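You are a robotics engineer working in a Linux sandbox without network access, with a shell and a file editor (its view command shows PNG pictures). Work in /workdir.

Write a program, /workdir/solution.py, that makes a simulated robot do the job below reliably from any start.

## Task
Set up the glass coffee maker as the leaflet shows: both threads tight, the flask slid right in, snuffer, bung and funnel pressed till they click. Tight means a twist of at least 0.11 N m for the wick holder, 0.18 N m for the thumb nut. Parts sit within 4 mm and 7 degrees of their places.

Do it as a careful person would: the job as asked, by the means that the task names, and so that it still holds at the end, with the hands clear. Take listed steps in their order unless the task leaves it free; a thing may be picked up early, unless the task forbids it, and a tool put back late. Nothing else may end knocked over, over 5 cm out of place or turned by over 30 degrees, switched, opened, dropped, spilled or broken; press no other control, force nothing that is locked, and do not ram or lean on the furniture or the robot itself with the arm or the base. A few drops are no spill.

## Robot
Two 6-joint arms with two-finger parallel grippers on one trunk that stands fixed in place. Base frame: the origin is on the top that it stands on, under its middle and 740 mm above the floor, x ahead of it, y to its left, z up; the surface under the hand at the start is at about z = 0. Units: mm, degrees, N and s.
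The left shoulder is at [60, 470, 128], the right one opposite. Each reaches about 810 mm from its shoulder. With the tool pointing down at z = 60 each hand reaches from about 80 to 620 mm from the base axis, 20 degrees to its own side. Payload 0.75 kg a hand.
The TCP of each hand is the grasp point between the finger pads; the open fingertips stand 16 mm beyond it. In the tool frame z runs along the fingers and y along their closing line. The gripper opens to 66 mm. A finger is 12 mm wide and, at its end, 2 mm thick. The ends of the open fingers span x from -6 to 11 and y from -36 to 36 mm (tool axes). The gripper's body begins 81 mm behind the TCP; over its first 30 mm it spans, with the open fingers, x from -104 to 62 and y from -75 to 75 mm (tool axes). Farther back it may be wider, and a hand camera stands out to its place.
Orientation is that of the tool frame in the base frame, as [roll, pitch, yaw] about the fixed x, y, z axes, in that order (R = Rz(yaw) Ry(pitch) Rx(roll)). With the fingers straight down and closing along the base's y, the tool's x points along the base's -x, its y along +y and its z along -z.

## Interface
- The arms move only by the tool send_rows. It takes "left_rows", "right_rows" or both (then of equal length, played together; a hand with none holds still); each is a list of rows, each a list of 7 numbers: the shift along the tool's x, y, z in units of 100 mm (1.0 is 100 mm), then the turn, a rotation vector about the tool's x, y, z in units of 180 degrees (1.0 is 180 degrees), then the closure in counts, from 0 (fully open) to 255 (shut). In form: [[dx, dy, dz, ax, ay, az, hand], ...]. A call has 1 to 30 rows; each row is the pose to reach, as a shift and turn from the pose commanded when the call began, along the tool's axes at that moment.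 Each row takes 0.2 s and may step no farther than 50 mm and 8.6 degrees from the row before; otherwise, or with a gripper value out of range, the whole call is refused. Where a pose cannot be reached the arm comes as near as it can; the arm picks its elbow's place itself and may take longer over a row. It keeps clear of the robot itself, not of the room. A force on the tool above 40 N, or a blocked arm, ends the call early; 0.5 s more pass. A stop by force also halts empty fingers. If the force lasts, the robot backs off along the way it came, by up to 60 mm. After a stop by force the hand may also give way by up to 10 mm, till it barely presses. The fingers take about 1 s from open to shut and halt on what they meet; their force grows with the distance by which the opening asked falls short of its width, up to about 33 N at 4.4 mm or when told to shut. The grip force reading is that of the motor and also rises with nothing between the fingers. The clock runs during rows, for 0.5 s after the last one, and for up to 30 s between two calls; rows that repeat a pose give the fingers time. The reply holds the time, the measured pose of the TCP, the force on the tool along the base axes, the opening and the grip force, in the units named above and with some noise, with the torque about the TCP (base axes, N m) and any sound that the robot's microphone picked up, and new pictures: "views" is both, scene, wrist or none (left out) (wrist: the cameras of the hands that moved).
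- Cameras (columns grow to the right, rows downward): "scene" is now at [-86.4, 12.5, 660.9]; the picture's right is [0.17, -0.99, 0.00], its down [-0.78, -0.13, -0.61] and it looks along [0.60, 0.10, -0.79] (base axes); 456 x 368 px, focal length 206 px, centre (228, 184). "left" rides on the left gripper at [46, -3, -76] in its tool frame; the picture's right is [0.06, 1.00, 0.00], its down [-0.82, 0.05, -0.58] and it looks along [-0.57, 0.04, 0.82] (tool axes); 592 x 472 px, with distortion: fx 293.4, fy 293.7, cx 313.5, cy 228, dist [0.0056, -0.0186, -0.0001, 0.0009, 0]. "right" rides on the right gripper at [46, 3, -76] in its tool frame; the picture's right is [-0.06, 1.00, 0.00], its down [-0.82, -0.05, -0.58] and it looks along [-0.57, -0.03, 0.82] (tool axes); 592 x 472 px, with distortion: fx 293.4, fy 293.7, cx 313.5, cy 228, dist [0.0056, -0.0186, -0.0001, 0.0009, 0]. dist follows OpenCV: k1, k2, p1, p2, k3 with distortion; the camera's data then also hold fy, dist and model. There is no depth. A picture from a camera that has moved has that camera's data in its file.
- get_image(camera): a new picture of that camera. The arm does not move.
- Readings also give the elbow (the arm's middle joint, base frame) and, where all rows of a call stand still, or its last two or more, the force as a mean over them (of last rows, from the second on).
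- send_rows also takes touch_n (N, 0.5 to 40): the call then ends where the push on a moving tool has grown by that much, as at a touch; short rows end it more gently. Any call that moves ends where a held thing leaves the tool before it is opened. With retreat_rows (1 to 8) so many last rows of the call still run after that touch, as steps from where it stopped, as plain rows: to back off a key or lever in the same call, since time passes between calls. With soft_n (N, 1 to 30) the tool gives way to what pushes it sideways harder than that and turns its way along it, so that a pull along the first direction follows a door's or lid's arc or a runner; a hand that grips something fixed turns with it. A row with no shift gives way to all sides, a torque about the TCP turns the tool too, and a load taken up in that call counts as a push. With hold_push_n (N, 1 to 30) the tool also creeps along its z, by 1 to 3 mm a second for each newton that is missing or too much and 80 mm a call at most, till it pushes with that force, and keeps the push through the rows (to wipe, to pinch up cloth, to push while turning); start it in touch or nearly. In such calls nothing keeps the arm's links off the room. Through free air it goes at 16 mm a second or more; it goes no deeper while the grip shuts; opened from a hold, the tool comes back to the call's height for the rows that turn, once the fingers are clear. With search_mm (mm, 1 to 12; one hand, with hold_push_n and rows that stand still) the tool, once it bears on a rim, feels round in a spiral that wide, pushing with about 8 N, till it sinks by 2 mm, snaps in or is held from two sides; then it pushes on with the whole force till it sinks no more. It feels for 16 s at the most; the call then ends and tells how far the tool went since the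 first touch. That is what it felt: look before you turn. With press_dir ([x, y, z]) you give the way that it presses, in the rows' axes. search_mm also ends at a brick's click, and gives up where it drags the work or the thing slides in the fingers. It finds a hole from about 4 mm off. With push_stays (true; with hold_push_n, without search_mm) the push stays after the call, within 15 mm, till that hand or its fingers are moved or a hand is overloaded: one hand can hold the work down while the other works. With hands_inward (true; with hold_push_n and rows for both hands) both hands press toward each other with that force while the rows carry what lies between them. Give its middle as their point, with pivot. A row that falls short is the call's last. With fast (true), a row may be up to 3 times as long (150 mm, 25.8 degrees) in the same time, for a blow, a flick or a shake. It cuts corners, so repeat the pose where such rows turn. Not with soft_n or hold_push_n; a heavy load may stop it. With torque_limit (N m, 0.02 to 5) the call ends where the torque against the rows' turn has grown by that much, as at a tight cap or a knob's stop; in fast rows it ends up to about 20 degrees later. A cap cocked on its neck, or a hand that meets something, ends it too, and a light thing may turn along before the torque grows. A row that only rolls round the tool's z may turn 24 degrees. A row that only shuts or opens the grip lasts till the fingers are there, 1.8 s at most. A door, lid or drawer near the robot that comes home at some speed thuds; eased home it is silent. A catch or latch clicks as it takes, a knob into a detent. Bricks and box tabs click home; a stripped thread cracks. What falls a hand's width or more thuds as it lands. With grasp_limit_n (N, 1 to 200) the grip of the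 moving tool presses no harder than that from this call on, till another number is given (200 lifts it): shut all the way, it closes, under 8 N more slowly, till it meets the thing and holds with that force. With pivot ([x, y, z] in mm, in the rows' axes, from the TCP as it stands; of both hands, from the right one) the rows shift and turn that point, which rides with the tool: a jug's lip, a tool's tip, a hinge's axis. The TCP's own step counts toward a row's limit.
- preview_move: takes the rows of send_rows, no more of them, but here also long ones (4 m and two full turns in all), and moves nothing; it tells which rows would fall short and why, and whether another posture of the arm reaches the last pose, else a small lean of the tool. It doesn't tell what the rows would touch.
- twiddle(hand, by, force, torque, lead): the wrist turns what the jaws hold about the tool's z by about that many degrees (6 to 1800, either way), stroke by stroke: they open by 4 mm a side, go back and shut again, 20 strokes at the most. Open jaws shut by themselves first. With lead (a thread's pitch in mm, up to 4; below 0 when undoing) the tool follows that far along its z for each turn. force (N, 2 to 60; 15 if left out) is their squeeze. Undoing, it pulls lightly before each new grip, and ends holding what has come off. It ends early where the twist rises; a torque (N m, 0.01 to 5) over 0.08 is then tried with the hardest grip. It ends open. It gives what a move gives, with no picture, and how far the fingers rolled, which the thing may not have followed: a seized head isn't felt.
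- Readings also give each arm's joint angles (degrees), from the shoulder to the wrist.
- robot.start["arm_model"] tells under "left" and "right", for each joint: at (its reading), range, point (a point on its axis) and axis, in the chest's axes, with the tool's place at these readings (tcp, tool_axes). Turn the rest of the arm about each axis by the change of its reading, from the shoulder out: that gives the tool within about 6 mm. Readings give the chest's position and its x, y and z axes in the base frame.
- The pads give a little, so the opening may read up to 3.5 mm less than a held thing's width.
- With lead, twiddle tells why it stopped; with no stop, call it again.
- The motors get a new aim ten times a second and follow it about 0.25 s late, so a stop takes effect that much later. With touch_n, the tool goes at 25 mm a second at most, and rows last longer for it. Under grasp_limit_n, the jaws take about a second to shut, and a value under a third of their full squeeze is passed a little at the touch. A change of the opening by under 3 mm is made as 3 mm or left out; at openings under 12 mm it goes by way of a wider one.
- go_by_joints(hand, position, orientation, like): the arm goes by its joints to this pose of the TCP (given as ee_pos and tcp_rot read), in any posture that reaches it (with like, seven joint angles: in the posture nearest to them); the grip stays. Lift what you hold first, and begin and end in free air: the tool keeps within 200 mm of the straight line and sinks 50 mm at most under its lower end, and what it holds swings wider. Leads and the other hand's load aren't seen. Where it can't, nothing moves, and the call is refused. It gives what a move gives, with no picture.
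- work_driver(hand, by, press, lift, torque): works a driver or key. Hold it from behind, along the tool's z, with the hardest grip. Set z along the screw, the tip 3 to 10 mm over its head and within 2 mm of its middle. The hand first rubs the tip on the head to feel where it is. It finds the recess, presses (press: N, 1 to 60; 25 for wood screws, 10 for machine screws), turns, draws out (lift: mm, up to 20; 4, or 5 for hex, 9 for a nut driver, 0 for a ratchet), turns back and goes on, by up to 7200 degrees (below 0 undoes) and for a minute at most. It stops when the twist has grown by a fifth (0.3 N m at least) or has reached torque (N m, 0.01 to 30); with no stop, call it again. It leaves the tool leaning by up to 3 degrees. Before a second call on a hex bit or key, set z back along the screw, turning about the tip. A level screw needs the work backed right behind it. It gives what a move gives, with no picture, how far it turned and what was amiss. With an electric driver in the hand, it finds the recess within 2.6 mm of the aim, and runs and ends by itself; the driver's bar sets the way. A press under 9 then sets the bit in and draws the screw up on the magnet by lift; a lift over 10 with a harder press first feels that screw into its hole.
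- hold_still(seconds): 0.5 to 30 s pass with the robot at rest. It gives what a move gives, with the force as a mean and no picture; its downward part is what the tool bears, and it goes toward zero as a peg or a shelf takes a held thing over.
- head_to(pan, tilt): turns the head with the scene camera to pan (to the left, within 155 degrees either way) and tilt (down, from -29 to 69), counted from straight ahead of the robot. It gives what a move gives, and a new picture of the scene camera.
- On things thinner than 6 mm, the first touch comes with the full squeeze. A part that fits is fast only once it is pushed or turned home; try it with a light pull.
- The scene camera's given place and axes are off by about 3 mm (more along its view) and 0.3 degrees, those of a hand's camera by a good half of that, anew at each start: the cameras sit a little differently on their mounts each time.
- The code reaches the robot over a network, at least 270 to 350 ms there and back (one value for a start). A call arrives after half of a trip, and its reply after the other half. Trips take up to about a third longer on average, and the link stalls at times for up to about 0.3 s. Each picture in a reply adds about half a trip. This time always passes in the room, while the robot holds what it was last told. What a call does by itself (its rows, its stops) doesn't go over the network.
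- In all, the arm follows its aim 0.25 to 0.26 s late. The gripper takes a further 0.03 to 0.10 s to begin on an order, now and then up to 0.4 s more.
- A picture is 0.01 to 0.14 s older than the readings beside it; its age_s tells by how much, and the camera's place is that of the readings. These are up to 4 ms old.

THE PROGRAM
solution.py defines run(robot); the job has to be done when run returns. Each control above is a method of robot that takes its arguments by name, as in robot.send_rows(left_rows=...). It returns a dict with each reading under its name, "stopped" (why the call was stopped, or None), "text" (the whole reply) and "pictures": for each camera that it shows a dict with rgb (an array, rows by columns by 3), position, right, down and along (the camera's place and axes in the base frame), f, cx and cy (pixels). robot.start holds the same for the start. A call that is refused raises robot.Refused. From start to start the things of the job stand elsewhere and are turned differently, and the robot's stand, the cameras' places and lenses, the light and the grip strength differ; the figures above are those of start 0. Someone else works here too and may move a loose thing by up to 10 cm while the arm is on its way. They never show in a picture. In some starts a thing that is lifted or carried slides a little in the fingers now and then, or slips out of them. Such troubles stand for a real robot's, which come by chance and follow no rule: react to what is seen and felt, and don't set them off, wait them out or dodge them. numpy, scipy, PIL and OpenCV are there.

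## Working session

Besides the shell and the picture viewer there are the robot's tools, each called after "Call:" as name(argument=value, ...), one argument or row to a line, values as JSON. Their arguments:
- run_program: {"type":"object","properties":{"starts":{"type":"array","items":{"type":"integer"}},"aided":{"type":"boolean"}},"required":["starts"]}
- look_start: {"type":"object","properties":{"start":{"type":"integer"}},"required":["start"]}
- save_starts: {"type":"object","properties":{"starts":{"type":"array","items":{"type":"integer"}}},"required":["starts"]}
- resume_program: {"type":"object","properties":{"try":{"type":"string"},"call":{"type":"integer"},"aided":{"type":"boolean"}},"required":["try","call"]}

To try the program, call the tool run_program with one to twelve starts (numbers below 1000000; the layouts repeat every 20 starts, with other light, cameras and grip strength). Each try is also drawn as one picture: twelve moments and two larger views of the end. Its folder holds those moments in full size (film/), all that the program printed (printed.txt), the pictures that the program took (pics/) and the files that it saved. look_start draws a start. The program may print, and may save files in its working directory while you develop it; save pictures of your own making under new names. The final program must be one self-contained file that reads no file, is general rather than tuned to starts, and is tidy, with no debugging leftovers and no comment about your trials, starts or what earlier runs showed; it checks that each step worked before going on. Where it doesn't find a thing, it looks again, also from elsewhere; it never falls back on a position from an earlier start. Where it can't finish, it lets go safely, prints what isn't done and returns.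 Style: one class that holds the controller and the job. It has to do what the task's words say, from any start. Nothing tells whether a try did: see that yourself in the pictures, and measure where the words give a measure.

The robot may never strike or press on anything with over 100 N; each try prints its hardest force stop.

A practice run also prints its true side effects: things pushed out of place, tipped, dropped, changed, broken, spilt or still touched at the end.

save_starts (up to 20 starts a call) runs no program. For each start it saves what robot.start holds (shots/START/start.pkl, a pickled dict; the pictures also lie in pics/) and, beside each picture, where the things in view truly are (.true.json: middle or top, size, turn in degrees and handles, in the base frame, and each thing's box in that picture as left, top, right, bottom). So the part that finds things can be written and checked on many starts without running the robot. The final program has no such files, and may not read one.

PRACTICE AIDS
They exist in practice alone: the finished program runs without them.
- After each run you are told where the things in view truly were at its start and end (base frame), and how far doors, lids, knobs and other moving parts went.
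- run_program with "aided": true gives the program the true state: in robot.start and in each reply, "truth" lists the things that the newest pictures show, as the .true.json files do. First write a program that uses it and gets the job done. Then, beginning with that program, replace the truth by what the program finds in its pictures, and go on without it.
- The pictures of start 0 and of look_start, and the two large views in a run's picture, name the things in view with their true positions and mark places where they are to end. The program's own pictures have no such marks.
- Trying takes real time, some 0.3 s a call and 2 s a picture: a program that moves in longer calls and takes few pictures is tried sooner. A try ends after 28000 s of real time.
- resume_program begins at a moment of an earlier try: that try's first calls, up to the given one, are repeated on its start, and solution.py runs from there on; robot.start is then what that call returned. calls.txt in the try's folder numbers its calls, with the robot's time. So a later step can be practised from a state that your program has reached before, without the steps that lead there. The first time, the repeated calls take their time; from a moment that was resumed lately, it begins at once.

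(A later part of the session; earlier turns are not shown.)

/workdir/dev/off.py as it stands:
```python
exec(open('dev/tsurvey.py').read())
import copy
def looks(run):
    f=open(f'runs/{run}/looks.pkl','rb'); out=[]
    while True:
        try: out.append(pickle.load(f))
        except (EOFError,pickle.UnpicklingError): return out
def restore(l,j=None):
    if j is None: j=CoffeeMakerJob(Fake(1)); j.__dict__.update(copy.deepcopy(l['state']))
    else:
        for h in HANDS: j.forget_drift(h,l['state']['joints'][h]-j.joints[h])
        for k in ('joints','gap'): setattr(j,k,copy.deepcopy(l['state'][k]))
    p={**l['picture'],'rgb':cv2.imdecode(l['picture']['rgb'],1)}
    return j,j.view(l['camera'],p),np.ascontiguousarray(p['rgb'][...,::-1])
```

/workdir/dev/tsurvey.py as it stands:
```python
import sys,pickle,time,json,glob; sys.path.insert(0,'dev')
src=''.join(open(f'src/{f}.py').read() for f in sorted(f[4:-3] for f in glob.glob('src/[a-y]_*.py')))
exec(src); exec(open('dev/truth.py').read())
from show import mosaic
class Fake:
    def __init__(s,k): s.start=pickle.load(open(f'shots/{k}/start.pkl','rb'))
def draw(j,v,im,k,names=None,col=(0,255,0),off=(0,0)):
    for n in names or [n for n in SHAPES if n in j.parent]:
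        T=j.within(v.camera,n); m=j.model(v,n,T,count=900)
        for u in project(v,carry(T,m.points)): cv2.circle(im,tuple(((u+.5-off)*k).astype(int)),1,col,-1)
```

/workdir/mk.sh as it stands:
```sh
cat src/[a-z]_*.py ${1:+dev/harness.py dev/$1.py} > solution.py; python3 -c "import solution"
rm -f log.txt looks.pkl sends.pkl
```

```bash
cd /workdir && cat dev/harness.py dev/m1.py dev/t11.py dev/t12.py rs lg
```

```text
import pickle, time, os, sys, copy, traceback, resource, glob
exec(open('/workdir/dev/truth.py').read())
KEYS=('parent','base','bias','doubt','joints','gap','opening','table','leaflet','wood','read_tool','order','slack','came','shoulder','lost','sides','turned','daring','heard')
LOG=open('log.txt','w')
def log(*a): print(*a,file=LOG,flush=True)
class Proxy:
    def __init__(s,robot,calls=0): s.robot=robot; s.calls=calls; s.start=robot.start; s.Refused=robot.Refused; s.truth={}; s.clock=robot.start.get('clock',0); s.take(robot.start)
    def take(s,r):
        for t in r.get('truth') or []:
            if t['name'] in TN: s.truth[TN[t['name']]]=t
    def __getattr__(s,name):
        def call(**a):
            st=[f.name for f in traceback.extract_stack()[:-1] if f.name not in ('call','run','work','persist','<module>','send','view','step','ease','_run_code','_run_module_as_main','go_to_best','follow')][-4:]
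            try: r=getattr(s.robot,name)(**a)
            except s.Refused as e: log('  REFUSED',name,e); raise
            s.calls+=1; s.take(r); s.clock=r.get('clock',s.clock)
            odd=[l[:230] for l in r['text'].split('\n') if l and not l.startswith(('left_','right_','clock','chest','head','truth','left joints','right joints','taken'))]
            if name!='get_image':
                h='left' if 'left_rows' in a else 'right' if 'right_rows' in a else s.__dict__.get('hand','left'); s.hand=h
                log(f"{s.calls} t{s.clock:.0f} {'/'.join(st)} {h[0]} n{len(a.get(h+'_rows',[]))} p{np.array(r[h+'_ee_pos'])} F{np.array(r[h+'_force'])} T{np.array(r[h+'_torque'])} g{r[h+'_finger_gap']}",*['\n   ~ '+o for o in odd])
            return r
        return call
class Dev(CoffeeMakerJob):
    nlook=0
    def state(self): return copy.deepcopy({k:getattr(self,k) for k in KEYS})
    def view(self,camera,picture=None):
        r=self.robot.get_image(camera=camera); p=r['pictures'][camera]; self.nlook+=1
        pickle.dump(dict(camera=camera,picture={**p,'rgb':cv2.imencode('.png',p['rgb'])[1]},state=self.state(),truth=r.get('truth'),call=self.robot.calls),LOOKS); LOOKS.flush()
        log(f"{self.robot.calls} LOOK {self.nlook-1} {camera}",'/'.join([f.name for f in traceback.extract_stack()[:-1] if f.name not in('look','step','run','work','persist')][-3:]))
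        return CoffeeMakerJob.view(self,camera,p)
    def err(self,n):
        t=self.robot.truth.get(n)
        if t is None: return ''
        c=moved(self.pose(n),(SKINS[n].min(0)+SKINS[n].max(0))/2*[n in ANGULAR,0,1])
        return f"err{(c-t['centre']).round(1)} tilt {lean_of(self.pose(n)):.1f}/{t['tilt']}"+(f" yaw {wrap(heading_of(self.pose(n))-t['yaw']):.1f}" if n in ANGULAR else '')
    def sight(self,view,name):
        self.last=None; ok=CoffeeMakerJob.sight(self,view,name)
        if self.last:
            f,m,e,prior,spread=self.last; d=six_of(inv(prior)@f.pose)
            log(f"      {name:13s}{'ok' if ok else 'NO'} n{f.shown} fit{f.fit:.2f} ev{e:.0f} chi{d@np.linalg.solve(spread,d):.0f} d{norm(f.pose[:3,3]):.0f} mv{d.round(1)}",self.err(name))
        return ok
    def find(self,view):
        lost=set(self.lost); f=CoffeeMakerJob.find(self,view)
        if lost: log('      lost',sorted(lost),'found',f)
        return f
    def misfit(self,name,offset=np.zeros(3)):
        m=CoffeeMakerJob.misfit(self,name,offset); log('      misfit',name,m[0],f"lean {m[1]:.1f} doubt {norm(self.doubt_at_nose(name)):.2f}"); return m
    def send(self,hand,orders,**o):
        rec=dict(hand=hand,o0=self.order[hand].copy(),orders=np.array(orders),q0=self.joints[hand].copy(),slack=self.slack[hand].copy(),held=self.held(hand),by=[f.name for f in traceback.extract_stack()[-4:-1]])
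        try: return CoffeeMakerJob.send(self,hand,orders,**o)
        finally: pickle.dump({**rec,'q1':self.joints[hand],'F':self.reply[hand+'_force'],'T':self.reply[hand+'_torque'],'call':self.robot.calls,'stopped':self.reply['stopped']},SENDS); SENDS.flush()
    def twist(self,hand):
        t=CoffeeMakerJob.twist(self,hand); log(f'      twist {t:.3f}',*[round(v) for v in self.turned.values()]); return t
    def go_to_best(self,h,p,c):
        t=time.process_time(); b=CoffeeMakerJob.go_to_best(self,h,p,c); log(f"      went {h} chart{chart(self.shoulder[h],p[b]).round()} cost {c[b]:.0f} cpu {time.process_time()-t:.1f}"); return b
    def persist(self,action,name):
        def step(name):
            pickle.dump(dict(state=self.state(),calls=self.robot.calls,clock=self.robot.clock,read=[self.reply[h+'_ee_pos'] for h in HANDS],step=(action.__name__,name),turn=self.random),open(f'ck_{self.robot.calls}.pkl','wb'))
            log(f'=== {action.__name__} {name} call {self.robot.calls} t{self.robot.clock:.0f} wall {time.time()-T0:.0f} cpu {time.process_time():.0f}')
            try: action(name)
            except Exception as e:
                log('!!!',e,[f.name for f in traceback.extract_tb(e.__traceback__)]); print(f'[{self.robot.calls}]',end=' '); raise
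        if self.skip:
            if self.skip!=(action.__name__,name): return
            self.skip=None
        c=self.robot.calls; CoffeeMakerJob.persist(self,step,name)
        if self.robot.calls>c: print(f'{name[:4] if action.__name__=="install" else action.__name__}@{c}',end=' ',flush=True)
        if STOP==(action.__name__,name): raise SystemExit
    def begin(self):
        if not self.skip: CoffeeMakerJob.begin(self)
    skip=None
LOOKS=open('looks.pkl','wb'); SENDS=open('sends.pkl','wb'); T0=time.time(); STOP=None
def make(robot):
    if robot.start['clock']<1: return Dev(Proxy(robot))
    c=pickle.loads(CK); j=Dev.__new__(Dev); CoffeeMakerJob.__init__(j,SimpleNamespace(start=c['start']))
    j.__dict__.update(c['state']); [j.resync(h) for h in HANDS]; j.robot=Proxy(robot,c['calls']); j.reply=robot.start; j.random=c['turn']; j.skip=c['step']; return j

def run(robot):
    j=make(robot)
    try: j.work()
    except SystemExit: pass
    except RuntimeError as e: print(e)
    except Exception: print(traceback.format_exc(limit=-2))
    print(f'end t{j.robot.clock:.0f} wall {time.time()-T0:.0f} cpu {time.process_time():.0f}')
exec(open('dev/tsurvey.py').read()); exec(open('dev/fake.py').read())
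class Mock(CoffeeMakerJob):
    def look(s,c): return SimpleNamespace(seen=list(THINGS))
    def press(s,*a,**k): s.heard="snap"
    def allow_slip(s,*a): pass
    def doubt_at_nose(s,n):
        h=s.parent[n]; return .1*unit((s.pose(n)-s.pose(LENS[h]))[:3,3]*[1,1,0]+1e-3)
    def shut_on(s,h,n,g):
        s.robot.width[h]=STEPS[n].width; CoffeeMakerJob.shut_on(s,h,n,g); s.robot.width[h]=0 if s.mode=='screw' else s.robot.width[h]
    def grip(s,h,o):
        if o: s.robot.width[h]=0
        CoffeeMakerJob.grip(s,h,o)
    def twist(s,h): return max(0,s.turned[s.cur]-THREADS[s.cur].run)*THREADS[s.cur].stiffness if s.opening[h]==0 else 0
    def go_to_best(s,h,p,c):
        b=CoffeeMakerJob.go_to_best(s,h,p,c); f=sys._getframe(1).f_code.co_name
        if f!='park':
            ch=chart(s.shoulder[h],p[b]); e=''
            if f=='peer': r=s.pose(LENS[h])[:3,3]-sys._getframe(1).f_locals['point']; e=f" d{norm(r):.0f} el{np.degrees(np.arcsin(r[2]/norm(r))):.0f}"
            s.out.append(f"{f[:4]} {h[0]} t{ch[5]:.0f} c{c[b]:.0f}{e}")
        return b
    def persist(s,a,n):
        def b(n):
            try: a(n)
            except RuntimeError as e:
                import traceback; raise RuntimeError(str(e)+' in '+traceback.extract_tb(e.__traceback__)[2].name+'/'+traceback.extract_tb(e.__traceback__)[-3].name)
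        return CoffeeMakerJob.persist(s,b,n)
    def widest_stroke(s,n):
        h,g=CoffeeMakerJob.widest_stroke(s,n); s.out.append(f'span{5*len(g)-5}'); return h,g
Kin.hold_still=lambda s,**a:dict(s.r); Kin.Refused=KeyError
def setup(k):
    r=Kin(k); j=Mock(r); j.out=[]
    j.put(LENS['scene'],None,lens_pose(r.start['pictures']['scene']),np.ones(6)); j.survey_table(j.view('scene',r.start['pictures']['scene']))
    j.sides={17:(-660,560),0:(-575,660),4:(-575,660),10:(-575,660)}.get(k%20,(-600,600))
    for h in HANDS: j.bias[SLOT[h,'flex']]=0
    for n,T in layout(k).items():
        if n in THINGS and n not in IN_RACK: j.put(n,None,T,np.ones(6))
    j.lost=set(); return r,j
if __name__=='__main__':
  for k in map(int,sys.argv[1:]):
    r,j=setup(k); t0=time.time(); print('== layout',k)
    try:
        for n in STEPS:
            j.cur=n; j.out=[]; c0=r.r['clock']; t1=time.time(); j.mode='put'; j.persist(j.install,n)
            if n in THREADS: j.mode='screw'; j.persist(j.screw,n)
            print(f"  {n[:7]:8}{r.r['clock']-c0:4.0f}s {time.time()-t1:3.0f}cpu",' | '.join(j.out),flush=True)
    except RuntimeError as e: print('FAIL',e,j.out)
    print('total',round(r.r['clock']),r.calls,round(time.time()-t0))
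exec(open('dev/t11.py').read().split("if __name__")[0])
def why(j,h,P,**kw):
    q=j.solve(h,P); jr=joint_room(q).min(-1); room=j.clearance(h,q.reshape(-1,6),**kw).reshape(*q.shape[:2],-1); cl=room.min((1,2))
    b=np.argmax(np.minimum(jr,2)*3+cl); return f"jr{jr[b]:.0f} cl{cl[b]:.1f} ball{np.unravel_index(room[b].argmin(),room[b].shape)} t{chart(j.shoulder[h],P[b,0])[5]:.0f}".replace('np.int64','')
for k,name in eval(sys.argv[1]):
    r,j=setup(k)
    for n in STEPS:
        if n==name: break
        j.put(n,STEPS[n].base,STEPS[n].seat,np.ones(6))
    print('layout',k,name,j.pose(name)[:3,3],heading_of(j.pose(name)).round(),'stand',j.pose(STAND)[:3,3],heading_of(j.pose(STAND)).round(),'leaf',[round(-beyond(j.leaflet,j.pose(n)[:3,3])) for n in(name,STAND)])
    G=np.vstack([g for _,g in grasps_of(name)]); st=STEPS[name]
    for h in HANDS:
        print(' ',h,'pick',why(j,h,backed((j.pose(name)@G)[:,None],[0,25,70]),riders=finger_balls(min(st.width+24,66)),partner=[]),'| place',why(j,h,j.pose(st.base)@shift(approach(name))@st.seat@G[:,None],riders=finger_balls(loose_gap(name)),partner=[],ignore=[name]))
#!/bin/sh
# rs RUN CALL : build solution.py with that checkpoint inside
sh mk.sh ${3:-m1}; python3 - $1 $2 <<'P'
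import sys,pickle,base64,zlib
c=pickle.load(open(f'runs/{sys.argv[1]}/ck_{sys.argv[2]}.pkl','rb')); s=pickle.load(open('shots/1/start.pkl','rb'))
for p in s['pictures'].values(): p['rgb']=None
c['start']=s
open('solution.py','a').write(f"\nimport zlib,base64\nCK=zlib.decompress(base64.b64decode({base64.b64encode(zlib.compress(pickle.dumps(c)))!r}))\n")
P
rm -f log.txt looks.pkl sends.pkl
#!/bin/sh
# lg RUN A B [regex of lines to drop]
awk -v a=$2 -v b=$3 '/^[0-9]+ /{on=($1>=a&&$1<=b)} on' runs/$1/log.txt | grep -v -E "^      (${4:-lost})" | sed -E 's/(_run_module_as_main|_run_code|go_to_best|follow)\///g; s/\/drive//; s/ +/ /g' | cut -c1-${W:-150}
```

```bash
cd /workdir && nproc && free -g | head -2 && sh mk.sh m1 && mkdir -p t11out && (for k in $(seq 0 19); do echo $k; done | OMP_NUM_THREADS=1 OPENBLAS_NUM_THREADS=1 xargs -P 4 -I{} sh -c 'timeout 280 python3 dev/t11.py {} > t11out/{}.txt 2>&1'); for k in $(seq 0 19); do echo "== $k: $(grep -c . t11out/$k.txt) $(grep -E 'FAIL|total' t11out/$k.txt | cut -c1-100 | tr '\n' ' ')"; grep -E '^[a-z ]+:' t11out/$k.txt | sort | uniq -c | cut -c1-120; done
```

```text
2
               total        used        free      shared  buff/cache   available
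Mem:               3           0           3           0           0           3
== 0: 11 FAIL gave up on the burner [] total 4 1 3 
      8 burner: no clear way for the left arm in pick/go_over
== 1: 12 total 933 367 23 
== 2: 14 FAIL gave up on the bracket [] total 306 119 13 
      8 bracket: no clear way for the left arm in pick/go_over
== 3: 12 total 950 368 27 
== 4: 11 FAIL gave up on the burner [] total 4 1 3 
      8 burner: no clear way for the left arm in pick/go_over
== 5: 12 total 961 375 31 
== 6: 12 total 958 381 29 
== 7: 14 FAIL gave up on the bracket [] total 477 232 13 
      8 bracket: no clear way for the left arm in pick/go_over
== 8: 12 total 944 368 29 
== 9: 12 total 947 369 26 
== 10: 19 FAIL gave up on the funnel [] total 1013 461 31 
      8 funnel: no clear way for the left arm in pick/go_over
      1 snuffer: no clear way for the right arm in line_up/line_up
== 11: 12 total 964 380 28 
== 12: 12 total 925 367 30 
== 13: 12 total 946 368 26 
== 14: 12 total 1008 418 26 
== 15: 18 FAIL gave up on the funnel [] total 929 404 20 
      8 funnel: no clear way for the left arm in pick/go_over
== 16: 12 total 920 362 24 
== 17: 12 total 901 357 26 
== 18: 12 total 934 366 24 
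== 19: 12 total 969 379 22 
```

Call:
run_program(
  starts=[3,5,8,13,14,17],
  aided=true,
)

```text
start 3: the program ran to its end; ended at 3466 s after 1126 calls; force stops 0; side effects: none; picture: runs/045_start3/film.png
truly, at the start (base frame, mm): coffee maker stand middle [216.0, -45.0, 104.0], turned 115.0 degrees; spirit burner middle [346.0, -193.0, 18.0], turned 116.0 degrees; flask bracket middle [227.0, -281.0, 10.0], turned 87.0 degrees; coffee flask middle [287.0, 195.0, 63.0], turned 103.0 degrees; filter rod middle [69.0, 225.0, 75.0], turned 109.0 degrees; funnel lid middle [219.0, 372.0, 17.0], turned 122.0 degrees; wick holder middle [356.0, -92.0, 14.0], turned 65.0 degrees; snuffer cap middle [292.0, -339.0, 9.0], turned 91.0 degrees; thumb nut middle [304.0, -394.0, 12.0], turned 92.0 degrees; rubber bung middle [348.0, 106.0, 12.0], turned 98.0 degrees; glass funnel middle [96.0, 150.0, 127.0], turned 109.0 degrees
truly, at the end (base frame, mm): coffee maker stand middle [216.0, -45.0, 104.0], turned 114.0 degrees; spirit burner middle [210.0, -31.0, 24.0], turned 30.0 degrees; flask bracket middle [222.0, -55.0, 186.0], turned 113.0 degrees; coffee flask middle [155.0, 255.0, 39.0], turned -75.0 degrees; filter rod middle [68.0, 225.0, 75.0], turned 110.0 degrees; funnel lid middle [219.0, 372.0, 17.0], turned 122.0 degrees; wick holder middle [210.0, -31.0, 46.0], turned 60.0 degrees; thumb nut middle [240.0, -97.0, 207.0], turned -140.0 degrees; rubber bung middle [348.0, 106.0, 12.0], turned 98.0 degrees; glass funnel middle [95.0, 150.0, 127.0], turned 110.0 degrees
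burn@11 [101] wick holder: the wick holder did not go in
wick@62 screw@150 snuf@248 brac@314 thum@352 [558] thumb nut: the thumb nut is not screwed down
screw@401 [734] flask: the flask is nowhere to be seen
[875] flask: the flask is nowhere to be seen
[1019] flask: the flask is nowhere to be seen
[1126] flask: the flask is nowhere to be seen
[1126] flask: no clear way for the left arm
[1126] flask: no clear way for the left arm
[1126] flask: no clear way for the left arm
[1126] flask: no clear way for the left arm
gave up on the flask
end t3466 wall 2393 cpu 576

start 5: the program ran to its end; ended at 1938 s after 799 calls; force stops 0; side effects: none; picture: runs/045_start5/film.png
truly, at the start (base frame, mm): coffee maker stand middle [191.0, 31.0, 104.0], turned 77.0 degrees; spirit burner middle [157.0, -135.0, 18.0], turned 64.0 degrees; flask bracket middle [159.0, -255.0, 10.0], turned 65.0 degrees; coffee flask middle [337.0, 207.0, 63.0], turned 99.0 degrees; filter rod middle [172.0, 324.0, 75.0], turned 56.0 degrees; funnel lid middle [336.0, 353.0, 17.0], turned 65.0 degrees; wick holder middle [325.0, -195.0, 14.0], turned 65.0 degrees; snuffer cap middle [363.0, -261.0, 9.0], turned 90.0 degrees; thumb nut middle [235.0, -413.0, 12.0], turned 70.0 degrees; rubber bung middle [308.0, 14.0, 12.0], turned 84.0 degrees; glass funnel middle [127.0, 258.0, 127.0], turned 56.0 degrees; funnel holder middle [140.0, 285.0, 65.0], turned 56.0 degrees
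truly, at the end (base frame, mm): coffee maker stand middle [187.0, 35.0, 104.0], turned 64.0 degrees; spirit burner middle [194.0, 48.0, 24.0], turned -16.0 degrees; flask bracket middle [182.0, 25.0, 186.0], turned 64.0 degrees; coffee flask middle [193.0, 48.0, 139.0], turned -74.0 degrees; filter rod middle [194.0, 49.0, 249.0], turned 93.0 degrees; funnel lid middle [194.0, 48.0, 328.0], turned 109.0 degrees; wick holder middle [194.0, 48.0, 46.0], turned -144.0 degrees; thumb nut middle [162.0, -16.0, 207.0], turned 46.0 degrees; rubber bung middle [194.0, 48.0, 201.0], turned 42.0 degrees; glass funnel middle [194.0, 48.0, 209.0], turned 119.0 degrees
burn@11 [74] wick holder: no clear way for the left arm
[74] wick holder: no clear way for the left arm
wick@42 screw@119 snuf@220 [306] bracket: the bracket did not go in
brac@272 [338] thumb nut: the thumb nut is not where it was
[342] thumb nut: the thumb nut is not where it was
thum@333 screw@375 flas@537 bung@588 [666] funnel: the funnel did not go in
funn@628 filt@706 lid@754 end t1938 wall 1489 cpu 261

start 8: the program ran to its end; ended at 1682 s after 717 calls; force stops 0; side effects: coffee funnel is still touched; picture: runs/045_start8/film.png
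truly, at the start (base frame, mm): coffee maker stand middle [161.0, -62.0, 104.0], turned 97.0 degrees; spirit burner middle [297.0, -263.0, 18.0], turned 88.0 degrees; flask bracket middle [83.0, -257.0, 10.0], turned 119.0 degrees; coffee flask middle [177.0, 122.0, 63.0], turned 79.0 degrees; filter rod middle [63.0, 293.0, 75.0], turned 90.0 degrees; funnel lid middle [268.0, 313.0, 17.0], turned 114.0 degrees; wick holder middle [230.0, -251.0, 14.0], turned 93.0 degrees; snuffer cap middle [186.0, -210.0, 9.0], turned 109.0 degrees; thumb nut middle [329.0, -404.0, 12.0], turned 73.0 degrees; rubber bung middle [290.0, 71.0, 12.0], turned 97.0 degrees; glass funnel middle [63.0, 213.0, 127.0], turned 90.0 degrees
truly, at the end (base frame, mm): coffee maker stand middle [161.0, -62.0, 104.0], turned 97.0 degrees; spirit burner middle [160.0, -46.0, 24.0], turned 7.0 degrees; flask bracket middle [163.0, -73.0, 186.0], turned 96.0 degrees; coffee flask middle [159.0, -47.0, 139.0], turned 84.0 degrees; filter rod middle [64.0, 293.0, 75.0], turned 90.0 degrees; funnel lid middle [268.0, 313.0, 17.0], turned 114.0 degrees; thumb nut middle [168.0, -118.0, 207.0], turned -148.0 degrees; rubber bung middle [159.0, -47.0, 201.0], turned 30.0 degrees; glass funnel middle [160.0, -45.0, 324.0], turned -178.0 degrees
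burn@13 [71] wick holder: the wick holder did not go in
wick@45 screw@91 snuf@194 brac@236 thum@292 [504] thumb nut: the thumb nut is not screwed down
screw@341 [579] flask: the flask did not go in
[602] flask: the flask did not go in
flas@539 bung@631 [716] funnel: the funnel did not go in
[717] funnel: no clear way for the left arm
[717] funnel: no clear way for the left arm
[717] funnel: no clear way for the left arm
[717] funnel: no clear way for the left arm
[717] funnel: no clear way for the left arm
[717] funnel: no clear way for the left arm
[717] funnel: no clear way for the left arm
gave up on the funnel
end t1682 wall 1359 cpu 186

start 13: the program ran to its end; ended at 1046 s after 450 calls; force stops 0; side effects: none; picture: runs/045_start13/film.png
truly, at the start (base frame, mm): coffee maker stand middle [145.0, 32.0, 104.0], turned 71.0 degrees; spirit burner middle [251.0, -133.0, 18.0], turned 102.0 degrees; flask bracket middle [239.0, -300.0, 10.0], turned 64.0 degrees; coffee flask middle [186.0, 222.0, 63.0], turned 79.0 degrees; filter rod middle [39.0, 309.0, 75.0], turned 78.0 degrees; funnel lid middle [305.0, 333.0, 17.0], turned 93.0 degrees; wick holder middle [361.0, -90.0, 14.0], turned 128.0 degrees; snuffer cap middle [346.0, -184.0, 9.0], turned 110.0 degrees; thumb nut middle [186.0, -432.0, 12.0], turned 98.0 degrees; rubber bung middle [281.0, 133.0, 12.0], turned 72.0 degrees; glass funnel middle [22.0, 231.0, 127.0], turned 78.0 degrees; funnel holder middle [24.0, 261.0, 65.0], turned 78.0 degrees
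truly, at the end (base frame, mm): coffee maker stand middle [145.0, 32.0, 104.0], turned 72.0 degrees; spirit burner middle [150.0, 47.0, 24.0], turned -146.0 degrees; flask bracket middle [142.0, 21.0, 185.0], turned 72.0 degrees; coffee flask middle [186.0, 222.0, 63.0], turned 79.0 degrees; filter rod middle [39.0, 309.0, 75.0], turned 78.0 degrees; funnel lid middle [305.0, 333.0, 17.0], turned 93.0 degrees; wick holder middle [150.0, 47.0, 46.0], turned 1.0 degrees; thumb nut middle [186.0, -432.0, 12.0], turned 98.0 degrees; rubber bung middle [281.0, 133.0, 12.0], turned 72.0 degrees; glass funnel middle [22.0, 231.0, 127.0], turned 78.0 degrees
[54] burner: the burner did not go in
[75] burner: the burner did not go in
[101] burner: the burner did not go in
burn@11 wick@124 screw@187 snuf@280 [360] bracket: the bracket did not go in
[379] bracket: the bracket did not go in
brac@332 [450] thumb nut: no clear way for the left arm
[450] thumb nut: no clear way for the left arm
[450] thumb nut: no clear way for the left arm
[450] thumb nut: no clear way for the left arm
[450] thumb nut: no clear way for the left arm
[450] thumb nut: no clear way for the left arm
[450] thumb nut: no clear way for the left arm
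[450] thumb nut: no clear way for the left arm
gave up on the thumb nut
end t1045 wall 809 cpu 138

start 14: the program ran to its end; ended at 1943 s after 868 calls; force stops 0; side effects: none; picture: runs/045_start14/film.png
truly, at the start (base frame, mm): coffee maker stand middle [212.0, 1.0, 104.0], turned 69.0 degrees; spirit burner middle [279.0, -258.0, 18.0], turned 83.0 degrees; flask bracket middle [201.0, -305.0, 10.0], turned 92.0 degrees; coffee flask middle [238.0, 160.0, 63.0], turned 97.0 degrees; filter rod middle [17.0, 233.0, 75.0], turned 109.0 degrees; funnel lid middle [270.0, 288.0, 17.0], turned 60.0 degrees; wick holder middle [217.0, -180.0, 14.0], turned 73.0 degrees; snuffer cap middle [286.0, -169.0, 9.0], turned 69.0 degrees; thumb nut middle [303.0, -349.0, 12.0], turned 79.0 degrees; rubber bung middle [356.0, 39.0, 12.0], turned 88.0 degrees; glass funnel middle [43.0, 157.0, 127.0], turned 109.0 degrees
truly, at the end (base frame, mm): coffee maker stand middle [217.0, -2.0, 104.0], turned 61.0 degrees; spirit burner middle [225.0, 12.0, 24.0], turned -163.0 degrees; flask bracket middle [212.0, -12.0, 186.0], turned 60.0 degrees; coffee flask middle [224.0, 11.0, 139.0], turned 77.0 degrees; filter rod middle [224.0, 11.0, 249.0], turned -149.0 degrees; funnel lid middle [225.0, 10.0, 328.0], turned 123.0 degrees; thumb nut middle [189.0, -52.0, 207.0], turned 176.0 degrees; rubber bung middle [224.0, 11.0, 201.0], turned -9.0 degrees; glass funnel middle [224.0, 11.0, 209.0], turned -171.0 degrees
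[48] burner: the burner did not go in
burn@11 [103] wick holder: the wick holder did not go in
wick@72 screw@135 snuf@310 brac@362 [404] thumb nut: the thumb nut is not where it was
thum@401 screw@441 flas@599 bung@643 [729] funnel: the funnel did not go in
[743] funnel: the funnel did not go in
funn@696 [787] filter rod: the filter rod is not where it was
filt@784 lid@831 end t1943 wall 1456 cpu 232

start 17: the program ran to its end; ended at 2076 s after 923 calls; force stops 0; side effects: none; picture: runs/045_start17/film.png
truly, at the start (base frame, mm): coffee maker stand middle [205.0, -12.0, 104.0], turned -130.0 degrees; spirit burner middle [-26.0, 125.0, 18.0], turned -89.0 degrees; flask bracket middle [151.0, 172.0, 10.0], turned -62.0 degrees; coffee flask middle [112.0, -210.0, 63.0], turned -106.0 degrees; filter rod middle [278.0, -371.0, 75.0], turned -123.0 degrees; funnel lid middle [9.0, -322.0, 17.0], turned -107.0 degrees; wick holder middle [44.0, 101.0, 14.0], turned -114.0 degrees; snuffer cap middle [15.0, 208.0, 9.0], turned -71.0 degrees; thumb nut middle [110.0, 301.0, 12.0], turned -63.0 degrees; rubber bung middle [49.0, -94.0, 12.0], turned -108.0 degrees; glass funnel middle [321.0, -304.0, 127.0], turned -123.0 degrees; leaflet middle [499.0, 55.0, 133.0], turned -98.0 degrees; funnel holder middle [308.0, -331.0, 65.0], turned -123.0 degrees
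truly, at the end (base frame, mm): coffee maker stand middle [207.0, -11.0, 104.0], turned -130.0 degrees; spirit burner middle [197.0, -23.0, 24.0], turned 67.0 degrees; flask bracket middle [214.0, -2.0, 186.0], turned -130.0 degrees; coffee flask middle [198.0, -22.0, 139.0], turned 4.0 degrees; filter rod middle [199.0, -23.0, 249.0], turned -20.0 degrees; funnel lid middle [199.0, -22.0, 328.0], turned -16.0 degrees; thumb nut middle [243.0, 33.0, 207.0], turned -14.0 degrees; rubber bung middle [198.0, -22.0, 201.0], turned -155.0 degrees; glass funnel middle [198.0, -22.0, 209.0], turned -126.0 degrees; leaflet middle [499.0, 55.0, 133.0], turned -98.0 degrees
[14] burner: the burner is not where it was
burn@11 [134] wick holder: the wick holder did not go in
[160] wick holder: the wick holder did not go in
wick@78 screw@180 snuf@277 [357] bracket: the bracket did not go in
[381] bracket: the bracket did not go in
[400] bracket: the bracket did not go in
brac@326 thum@422 screw@455 flas@612 bung@664 [730] funnel: the funnel did not go in
[753] funnel: the funnel did not go in
[771] funnel: the funnel did not go in
funn@702 filt@817 [867] lid: the right arm was stopped: out of reach
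lid@861 no clear way for the right arm
end t2076 wall 1718 cpu 249
```

```bash
cd /workdir && W=190 ./lg 045_start13 28 56 "lost|flask|funnel|filter|lid|bung|thumb|snuffer|wick|bracket"
```

```text
28 LOOK 9 left line_up/watch/peer
 stand ok n270 fit0.70 ev21 chi6 d188 mv[ 0.2 -0.3 4. -0.1 -0.2 -0.4] err[ 1.1 3.3 -1.3] tilt 0.4/0 yaw -0.4
 burner ok n273 fit0.71 ev29 chi6 d183 mv[-0.6 0.5 -0.4 -1.6 -0. 0.3] err[-0.1 4.2 0.2] tilt 0.3/1
29 t88 install/line_up/glide r n5 p[152.6 62.2 41.2] F[-0.7 -0.2 -1.3] T[-0.01 -0.05 0.02] g50.5
30 t91 install/line_up/settle r n7 p[151. 58.4 35.7] F[-0.6 -4. 0.1] T[-0.03 -0.04 -0.02] g50.5
31 t93 install/line_up/settle r n7 p[150. 60.2 37.3] F[-1.1 -5.5 -1.2] T[ 0.02 -0.01 -0.02] g50.5
32 t95 install/line_up/settle r n7 p[153.2 60.6 38.8] F[-1.2 -6.4 -1.5] T[ 0.05 -0.07 -0.01] g50.5
33 t98 install/line_up/settle r n7 p[149.1 61.6 38.1] F[-1.1 0.1 -0.7] T[-0.02 -0.05 0.05] g50.5
34 t100 install/line_up/settle r n7 p[152.6 60.8 36.2] F[-0.1 -0.1 -1.4] T[ 0.04 -0.08 0.03] g50.5
35 LOOK 10 right <module>/install/line_up
 stand ok n133 fit0.72 ev15 chi2 d123 mv[0.4 0.4 0.1 0. 0.2 0. ] err[ 1.5 3.8 -1.3] tilt 0.4/0 yaw -0.4
 burner ok n354 fit0.52 ev25 chi1 d111 mv[ 0.1 0.1 0.1 0.6 -0.2 -0. ] err[0.7 4.9 0.2] tilt 0.7/0
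36 LOOK 11 left <module>/install/line_up
 stand ok n232 fit0.72 ev17 chi1 d189 mv[ 0.2 0.1 0. -0.2 -0.1 0. ] err[ 1.6 3.8 -1.3] tilt 0.3/0 yaw -0.4
 burner ok n317 fit0.66 ev26 chi6 d185 mv[-0.3 1.3 -0.3 -1.4 0.4 0.2] err[ 0.9 4.8 -0.7] tilt 0.4/0
 misfit burner [ 0.17 -1.78 -1.42] lean 0.1 doubt 0.33
37 t105 install/line_up/glide r n3 p[148.5 62.6 37.8] F[ 0.3 6.6 -1.8] T[-0.03 0.01 0.02] g50.5
38 t108 install/line_up/settle r n7 p[151.9 59. 41. ] F[-0.6 -3.1 -1.4] T[ 0.03 -0.04 -0.02] g50.5
39 t110 install/line_up/settle r n7 p[150. 62. 39.5] F[-0.9 -2.9 -0.8] T[-0.06 -0.04 0.04] g50.5
40 t112 install/line_up/settle r n7 p[152. 61.4 36.8] F[-0.9 -5.6 -1.8] T[0.03 0. 0.01] g50.5
41 t115 install/line_up/settle r n7 p[150. 60.2 35.9] F[-1.5 -4.6 -1.5] T[ 0. -0.04 -0.03] g50.5
42 t117 install/line_up/settle r n7 p[150.6 62.6 41. ] F[-1.5 -4.9 -1.5] T[ 0.02 -0.08 -0.06] g50.5
43 LOOK 12 right <module>/install/line_up
 stand ok n172 fit0.68 ev17 chi2 d126 mv[-0.3 -0.1 0.4 -0. 0. 0. ] err[ 1.8 3.9 -1.3] tilt 0.3/0 yaw -0.4
 burner ok n362 fit0.54 ev30 chi1 d111 mv[ 0.1 0.3 -0.1 0.4 0.2 0. ] err[ 1.1 4.9 -0.1] tilt 0.3/1
44 LOOK 13 left <module>/install/line_up
 stand ok n243 fit0.70 ev18 chi1 d189 mv[ 0.4 -0.1 -0.1 -0.1 -0. 0.1] err[ 1.8 4. -1.3] tilt 0.3/0 yaw -0.4
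 burner ok n321 fit0.63 ev27 chi9 d186 mv[ 0. 3. -0.5 -1.1 -0. 0.3] err[ 1.2 3.8 -0.1] tilt 0.3/1
 misfit burner [1.46 0.69 3.18] lean 0.3 doubt 0.31
45 t122 install/line_up/glide r n3 p[152.4 62.5 40.9] F[1. 4.9 0.4] T[-0.04 0. 0.03] g50.5
46 t124 install/line_up/settle r n7 p[150.1 58.1 36.3] F[ 0.4 -4.6 -1.7] T[ 0.02 -0.08 0.01] g50.5
47 t126 install/line_up/settle r n7 p[150.6 61. 38.1] F[-0.1 -4.7 -1. ] T[ 0.04 -0.04 -0.01] g50.5
48 LOOK 14 right <module>/install/line_up
 stand ok n167 fit0.66 ev15 chi1 d124 mv[ 0.1 0.1 -0.4 0. 0.1 -0. ] err[ 1.7 4.1 -1.3] tilt 0.3/0 yaw -0.4
 burner ok n368 fit0.50 ev26 chi1 d111 mv[ 0.1 0.1 0. 0.5 -0.2 -0. ] err[ 1. 4.2 -0.6] tilt 0.5/0
49 LOOK 15 left <module>/install/line_up
 stand ok n232 fit0.71 ev18 chi1 d189 mv[ 0.4 -0.1 -0. -0.1 -0.1 0.1] err[ 1.7 4.1 -1.3] tilt 0.3/0 yaw -0.4
 burner ok n320 fit0.64 ev27 chi4 d185 mv[-0.1 1.1 0. -0.9 0.1 0.2] err[ 1.1 4.2 -0.4] tilt 0.4/0
 misfit burner [-0.19 0.23 0.82] lean 0.1 doubt 0.28
 misfit burner [-0.19 0.23 0.82] lean 0.1 doubt 0.28
50 t131 install/slide_in r n3 p[150.5 61.9 35.2] F[1. 0.5 0.8] T[-0.01 0. 0. ] g50.5
51 t133 install/slide_in r n3 p[150.6 62. 32.3] F[-0.6 -1.5 5.5] T[ 0.02 -0.04 0.01] g50.5
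 misfit burner [0.98 0.4 3.95] lean 0.5 doubt 0.35
52 LOOK 16 right <module>/install
 stand ok n161 fit0.72 ev17 chi4 d119 mv[-0.2 0.1 0.8 -0. -0.1 -0. ] err[ 1.4 3.9 -1.3] tilt 0.3/0 yaw -0.4
 burner ok n366 fit0.50 ev28 chi0 d111 mv[ 0.1 0.4 -0.3 0.4 0.1 0. ] err[0.1 4.2 0.2] tilt 0.5/1
53 LOOK 17 left <module>/install
 stand ok n214 fit0.73 ev18 chi2 d189 mv[ 0.7 -0.4 -0.1 -0. -0. 0.1] err[ 1.7 4. -1.3] tilt 0.3/0 yaw -0.3
 burner ok n280 fit0.65 ev24 chi6 d185 mv[-0.4 -0.9 -0.8 -1.7 0.6 0.1] err[ 0.2 4.2 -0.4] tilt 0.5/1
54 t138 install/glide r n4 p[150.3 62.4 35.9] F[0.3 4.7 0.7] T[ 0.04 -0.01 -0.02] g50.5
!!! the burner did not go in ['step', 'install']
=== install burner call 54 t138 wall 118 cpu 24
55 t145 install/line_up/park l n30 p[448.5 395.9 407.3] F[ 1.7 -1.1 1.1] T[0.01 0.05 0.03] g66.0
 went left chart[-10. 400. 280. 0. 0. 20.] cost 1 cpu 0.1
56 t147 install/line_up r n6 p[151.4 60.1 59.7] F[ 0.2 0. -1.9] T[ 0.04 -0.03 0. ] g50.5
 went right chart[ 80. 529. -66. 111. 0. 10.] cost 24 cpu 0.0
```

```bash
cd /workdir && cat dev/t18.py && python3 dev/t18.py 045_start13 28 56
```

```text
exec(open('dev/off.py').read())
def sends(run):
    f=open(f'runs/{run}/sends.pkl','rb'); out=[]
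    while True:
        try: out.append(pickle.load(f))
        except (EOFError,pickle.UnpicklingError): return out
def tau(s):
    fr=links(np.zeros(3),s['q1']); p=fr[6,:3,3]; F=np.array(s['F']); w=np.r_[F,np.cross(p,F)+1000*np.array(s['T'])]
    return -(twists(fr)@w)/1000
if __name__=='__main__':
    S=sends(sys.argv[1]); a,b=map(int,sys.argv[2:4])
    for s in S:
        if a<=s['call']<=b:
            want=s['orders'][-1]-s['slack']+SAG*own_weight(s['q1'])
            print(s['call'],s['by'][-2][:6].ljust(6),s['hand'][0],'dq',(s['q1']-s['q0'])[[0,1,2,4]].round(2),'err',(want-s['q1']).round(2),'sl',np.sign(s['slack'][:3]).astype(int),'C*tau',(COMPLIANCE*tau(s))[:3].round(2))
29 glide  r dq [-0.52  1.65  0.5  -2.1 ] err [ 0.45 -0.75 -0.14 -0.06  0.32  0.1 ] sl [-1  1  1] C*tau [-0.5  -0.16 -0.12]
30 settle r dq [ 0.1  -0.03  1.15 -0.36] err [ 0.35 -0.53 -0.85 -0.03  0.02  0.3 ] sl [-1  1  1] C*tau [ 0.09 -0.07 -0.27]
31 settle r dq [ 0.13  0.03 -0.37  0.03] err [ 0.22 -0.56 -0.48 -0.06 -0.    0.16] sl [-1  1  1] C*tau [-0.09 -0.24 -0.46]
32 settle r dq [-0.34 -0.13 -0.06 -0.13] err [ 0.56 -0.43 -0.42 -0.1   0.13  0.  ] sl [-1  1  1] C*tau [-0.04 -0.29 -0.53]
33 settle r dq [ 0.47  0.    0.12 -0.25] err [ 0.09 -0.43 -0.54 -0.04  0.38  0.23] sl [-1  1  1] C*tau [-0.86 -0.09 -0.06]
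34 settle r dq [-0.42  0.48 -0.5   0.51] err [ 0.51 -0.91 -0.04 -0.15 -0.13  0.17] sl [-1  1  1] C*tau [-0.1  -0.15 -0.1 ]
37 glide  r dq [ 0.42 -0.06 -0.21 -0.01] err [-0.56  0.22  0.25 -0.12  0.55  0.08] sl [ 1 -1 -1] C*tau [-0.59 -0.09  0.3 ]
38 settle r dq [-0.28 -0.59  0.46  0.5 ] err [-0.26 -0.03 -0.69  0.19 -0.32 -0.07] sl [1 1 1] C*tau [-0.02 -0.21 -0.3 ]
39 settle r dq [ 0.09  0.46 -0.56 -0.22] err [-0.34 -0.49 -0.14 -0.29 -0.1   0.53] sl [1 1 1] C*tau [-0.34 -0.16 -0.27]
40 settle r dq [-0.13  0.36 -0.13  0.08] err [-0.21 -0.84 -0.01 -0.04 -0.19  0.02] sl [1 1 1] C*tau [ 0.04 -0.32 -0.5 ]
41 settle r dq [ 0.19 -0.32  0.77 -0.44] err [-0.4  -0.52 -0.78 -0.03  0.25  0.35] sl [1 1 1] C*tau [-0.47 -0.27 -0.43]
42 settle r dq [ 0.    0.02 -1.04  0.65] err [-0.4  -0.54  0.26  0.03 -0.39 -0.1 ] sl [1 1 1] C*tau [-0.39 -0.26 -0.44]
45 glide  r dq [-0.2  -0.02  0.05 -0.12] err [ 0.41  0.41 -0.27  0.03  0.35  0.31] sl [-1 -1  1] C*tau [0.07 0.13 0.35]
46 settle r dq [ 0.1  -0.12  1.14 -0.09] err [ 0.31 -0.36 -1.04 -0.1  -0.04  0.21] sl [-1  1  1] C*tau [ 0.82 -0.28 -0.41]
47 settle r dq [-0.    0.16 -0.67 -0.03] err [ 0.31 -0.52 -0.37 -0.12  0.    0.19] sl [-1  1  1] C*tau [ 0.51 -0.2  -0.37]
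50 instal r dq [ 0.02 -0.09  0.73 -1.18] err [-0.02  0.4  -0.26 -0.03  0.41 -0.11] sl [0 1 1] C*tau [0.65 0.1  0.1 ]
51 instal r dq [ 0.01  0.27  0.06 -0.24] err [-0.03  0.39  0.07  0.01  0.01 -0.22] sl [0 1 1] C*tau [-0.26  0.61  0.3 ]
54 glide  r dq [-0.01  0.03 -0.75  0.9 ] err [ 0.01  0.28  0.37 -0.14  0.48  0.21] sl [ 0 -1 -1] C*tau [-0.33  0.18  0.37]
55 follow l dq [ 32.35 -22.82 -52.25  25.6 ] err [ 0.36 -0.13 -0.3  -0.64  0.36  0.43] sl [ 1  1 -1] C*tau [ 0.36 -0.03  0.08]
56 follow r dq [-0.13 -1.   -2.64  4.26] err [ 0.33  0.44  0.49  0.1  -0.39 -0.24] sl [-1 -1 -1] C*tau [ 0.14 -0.21 -0.12]
```

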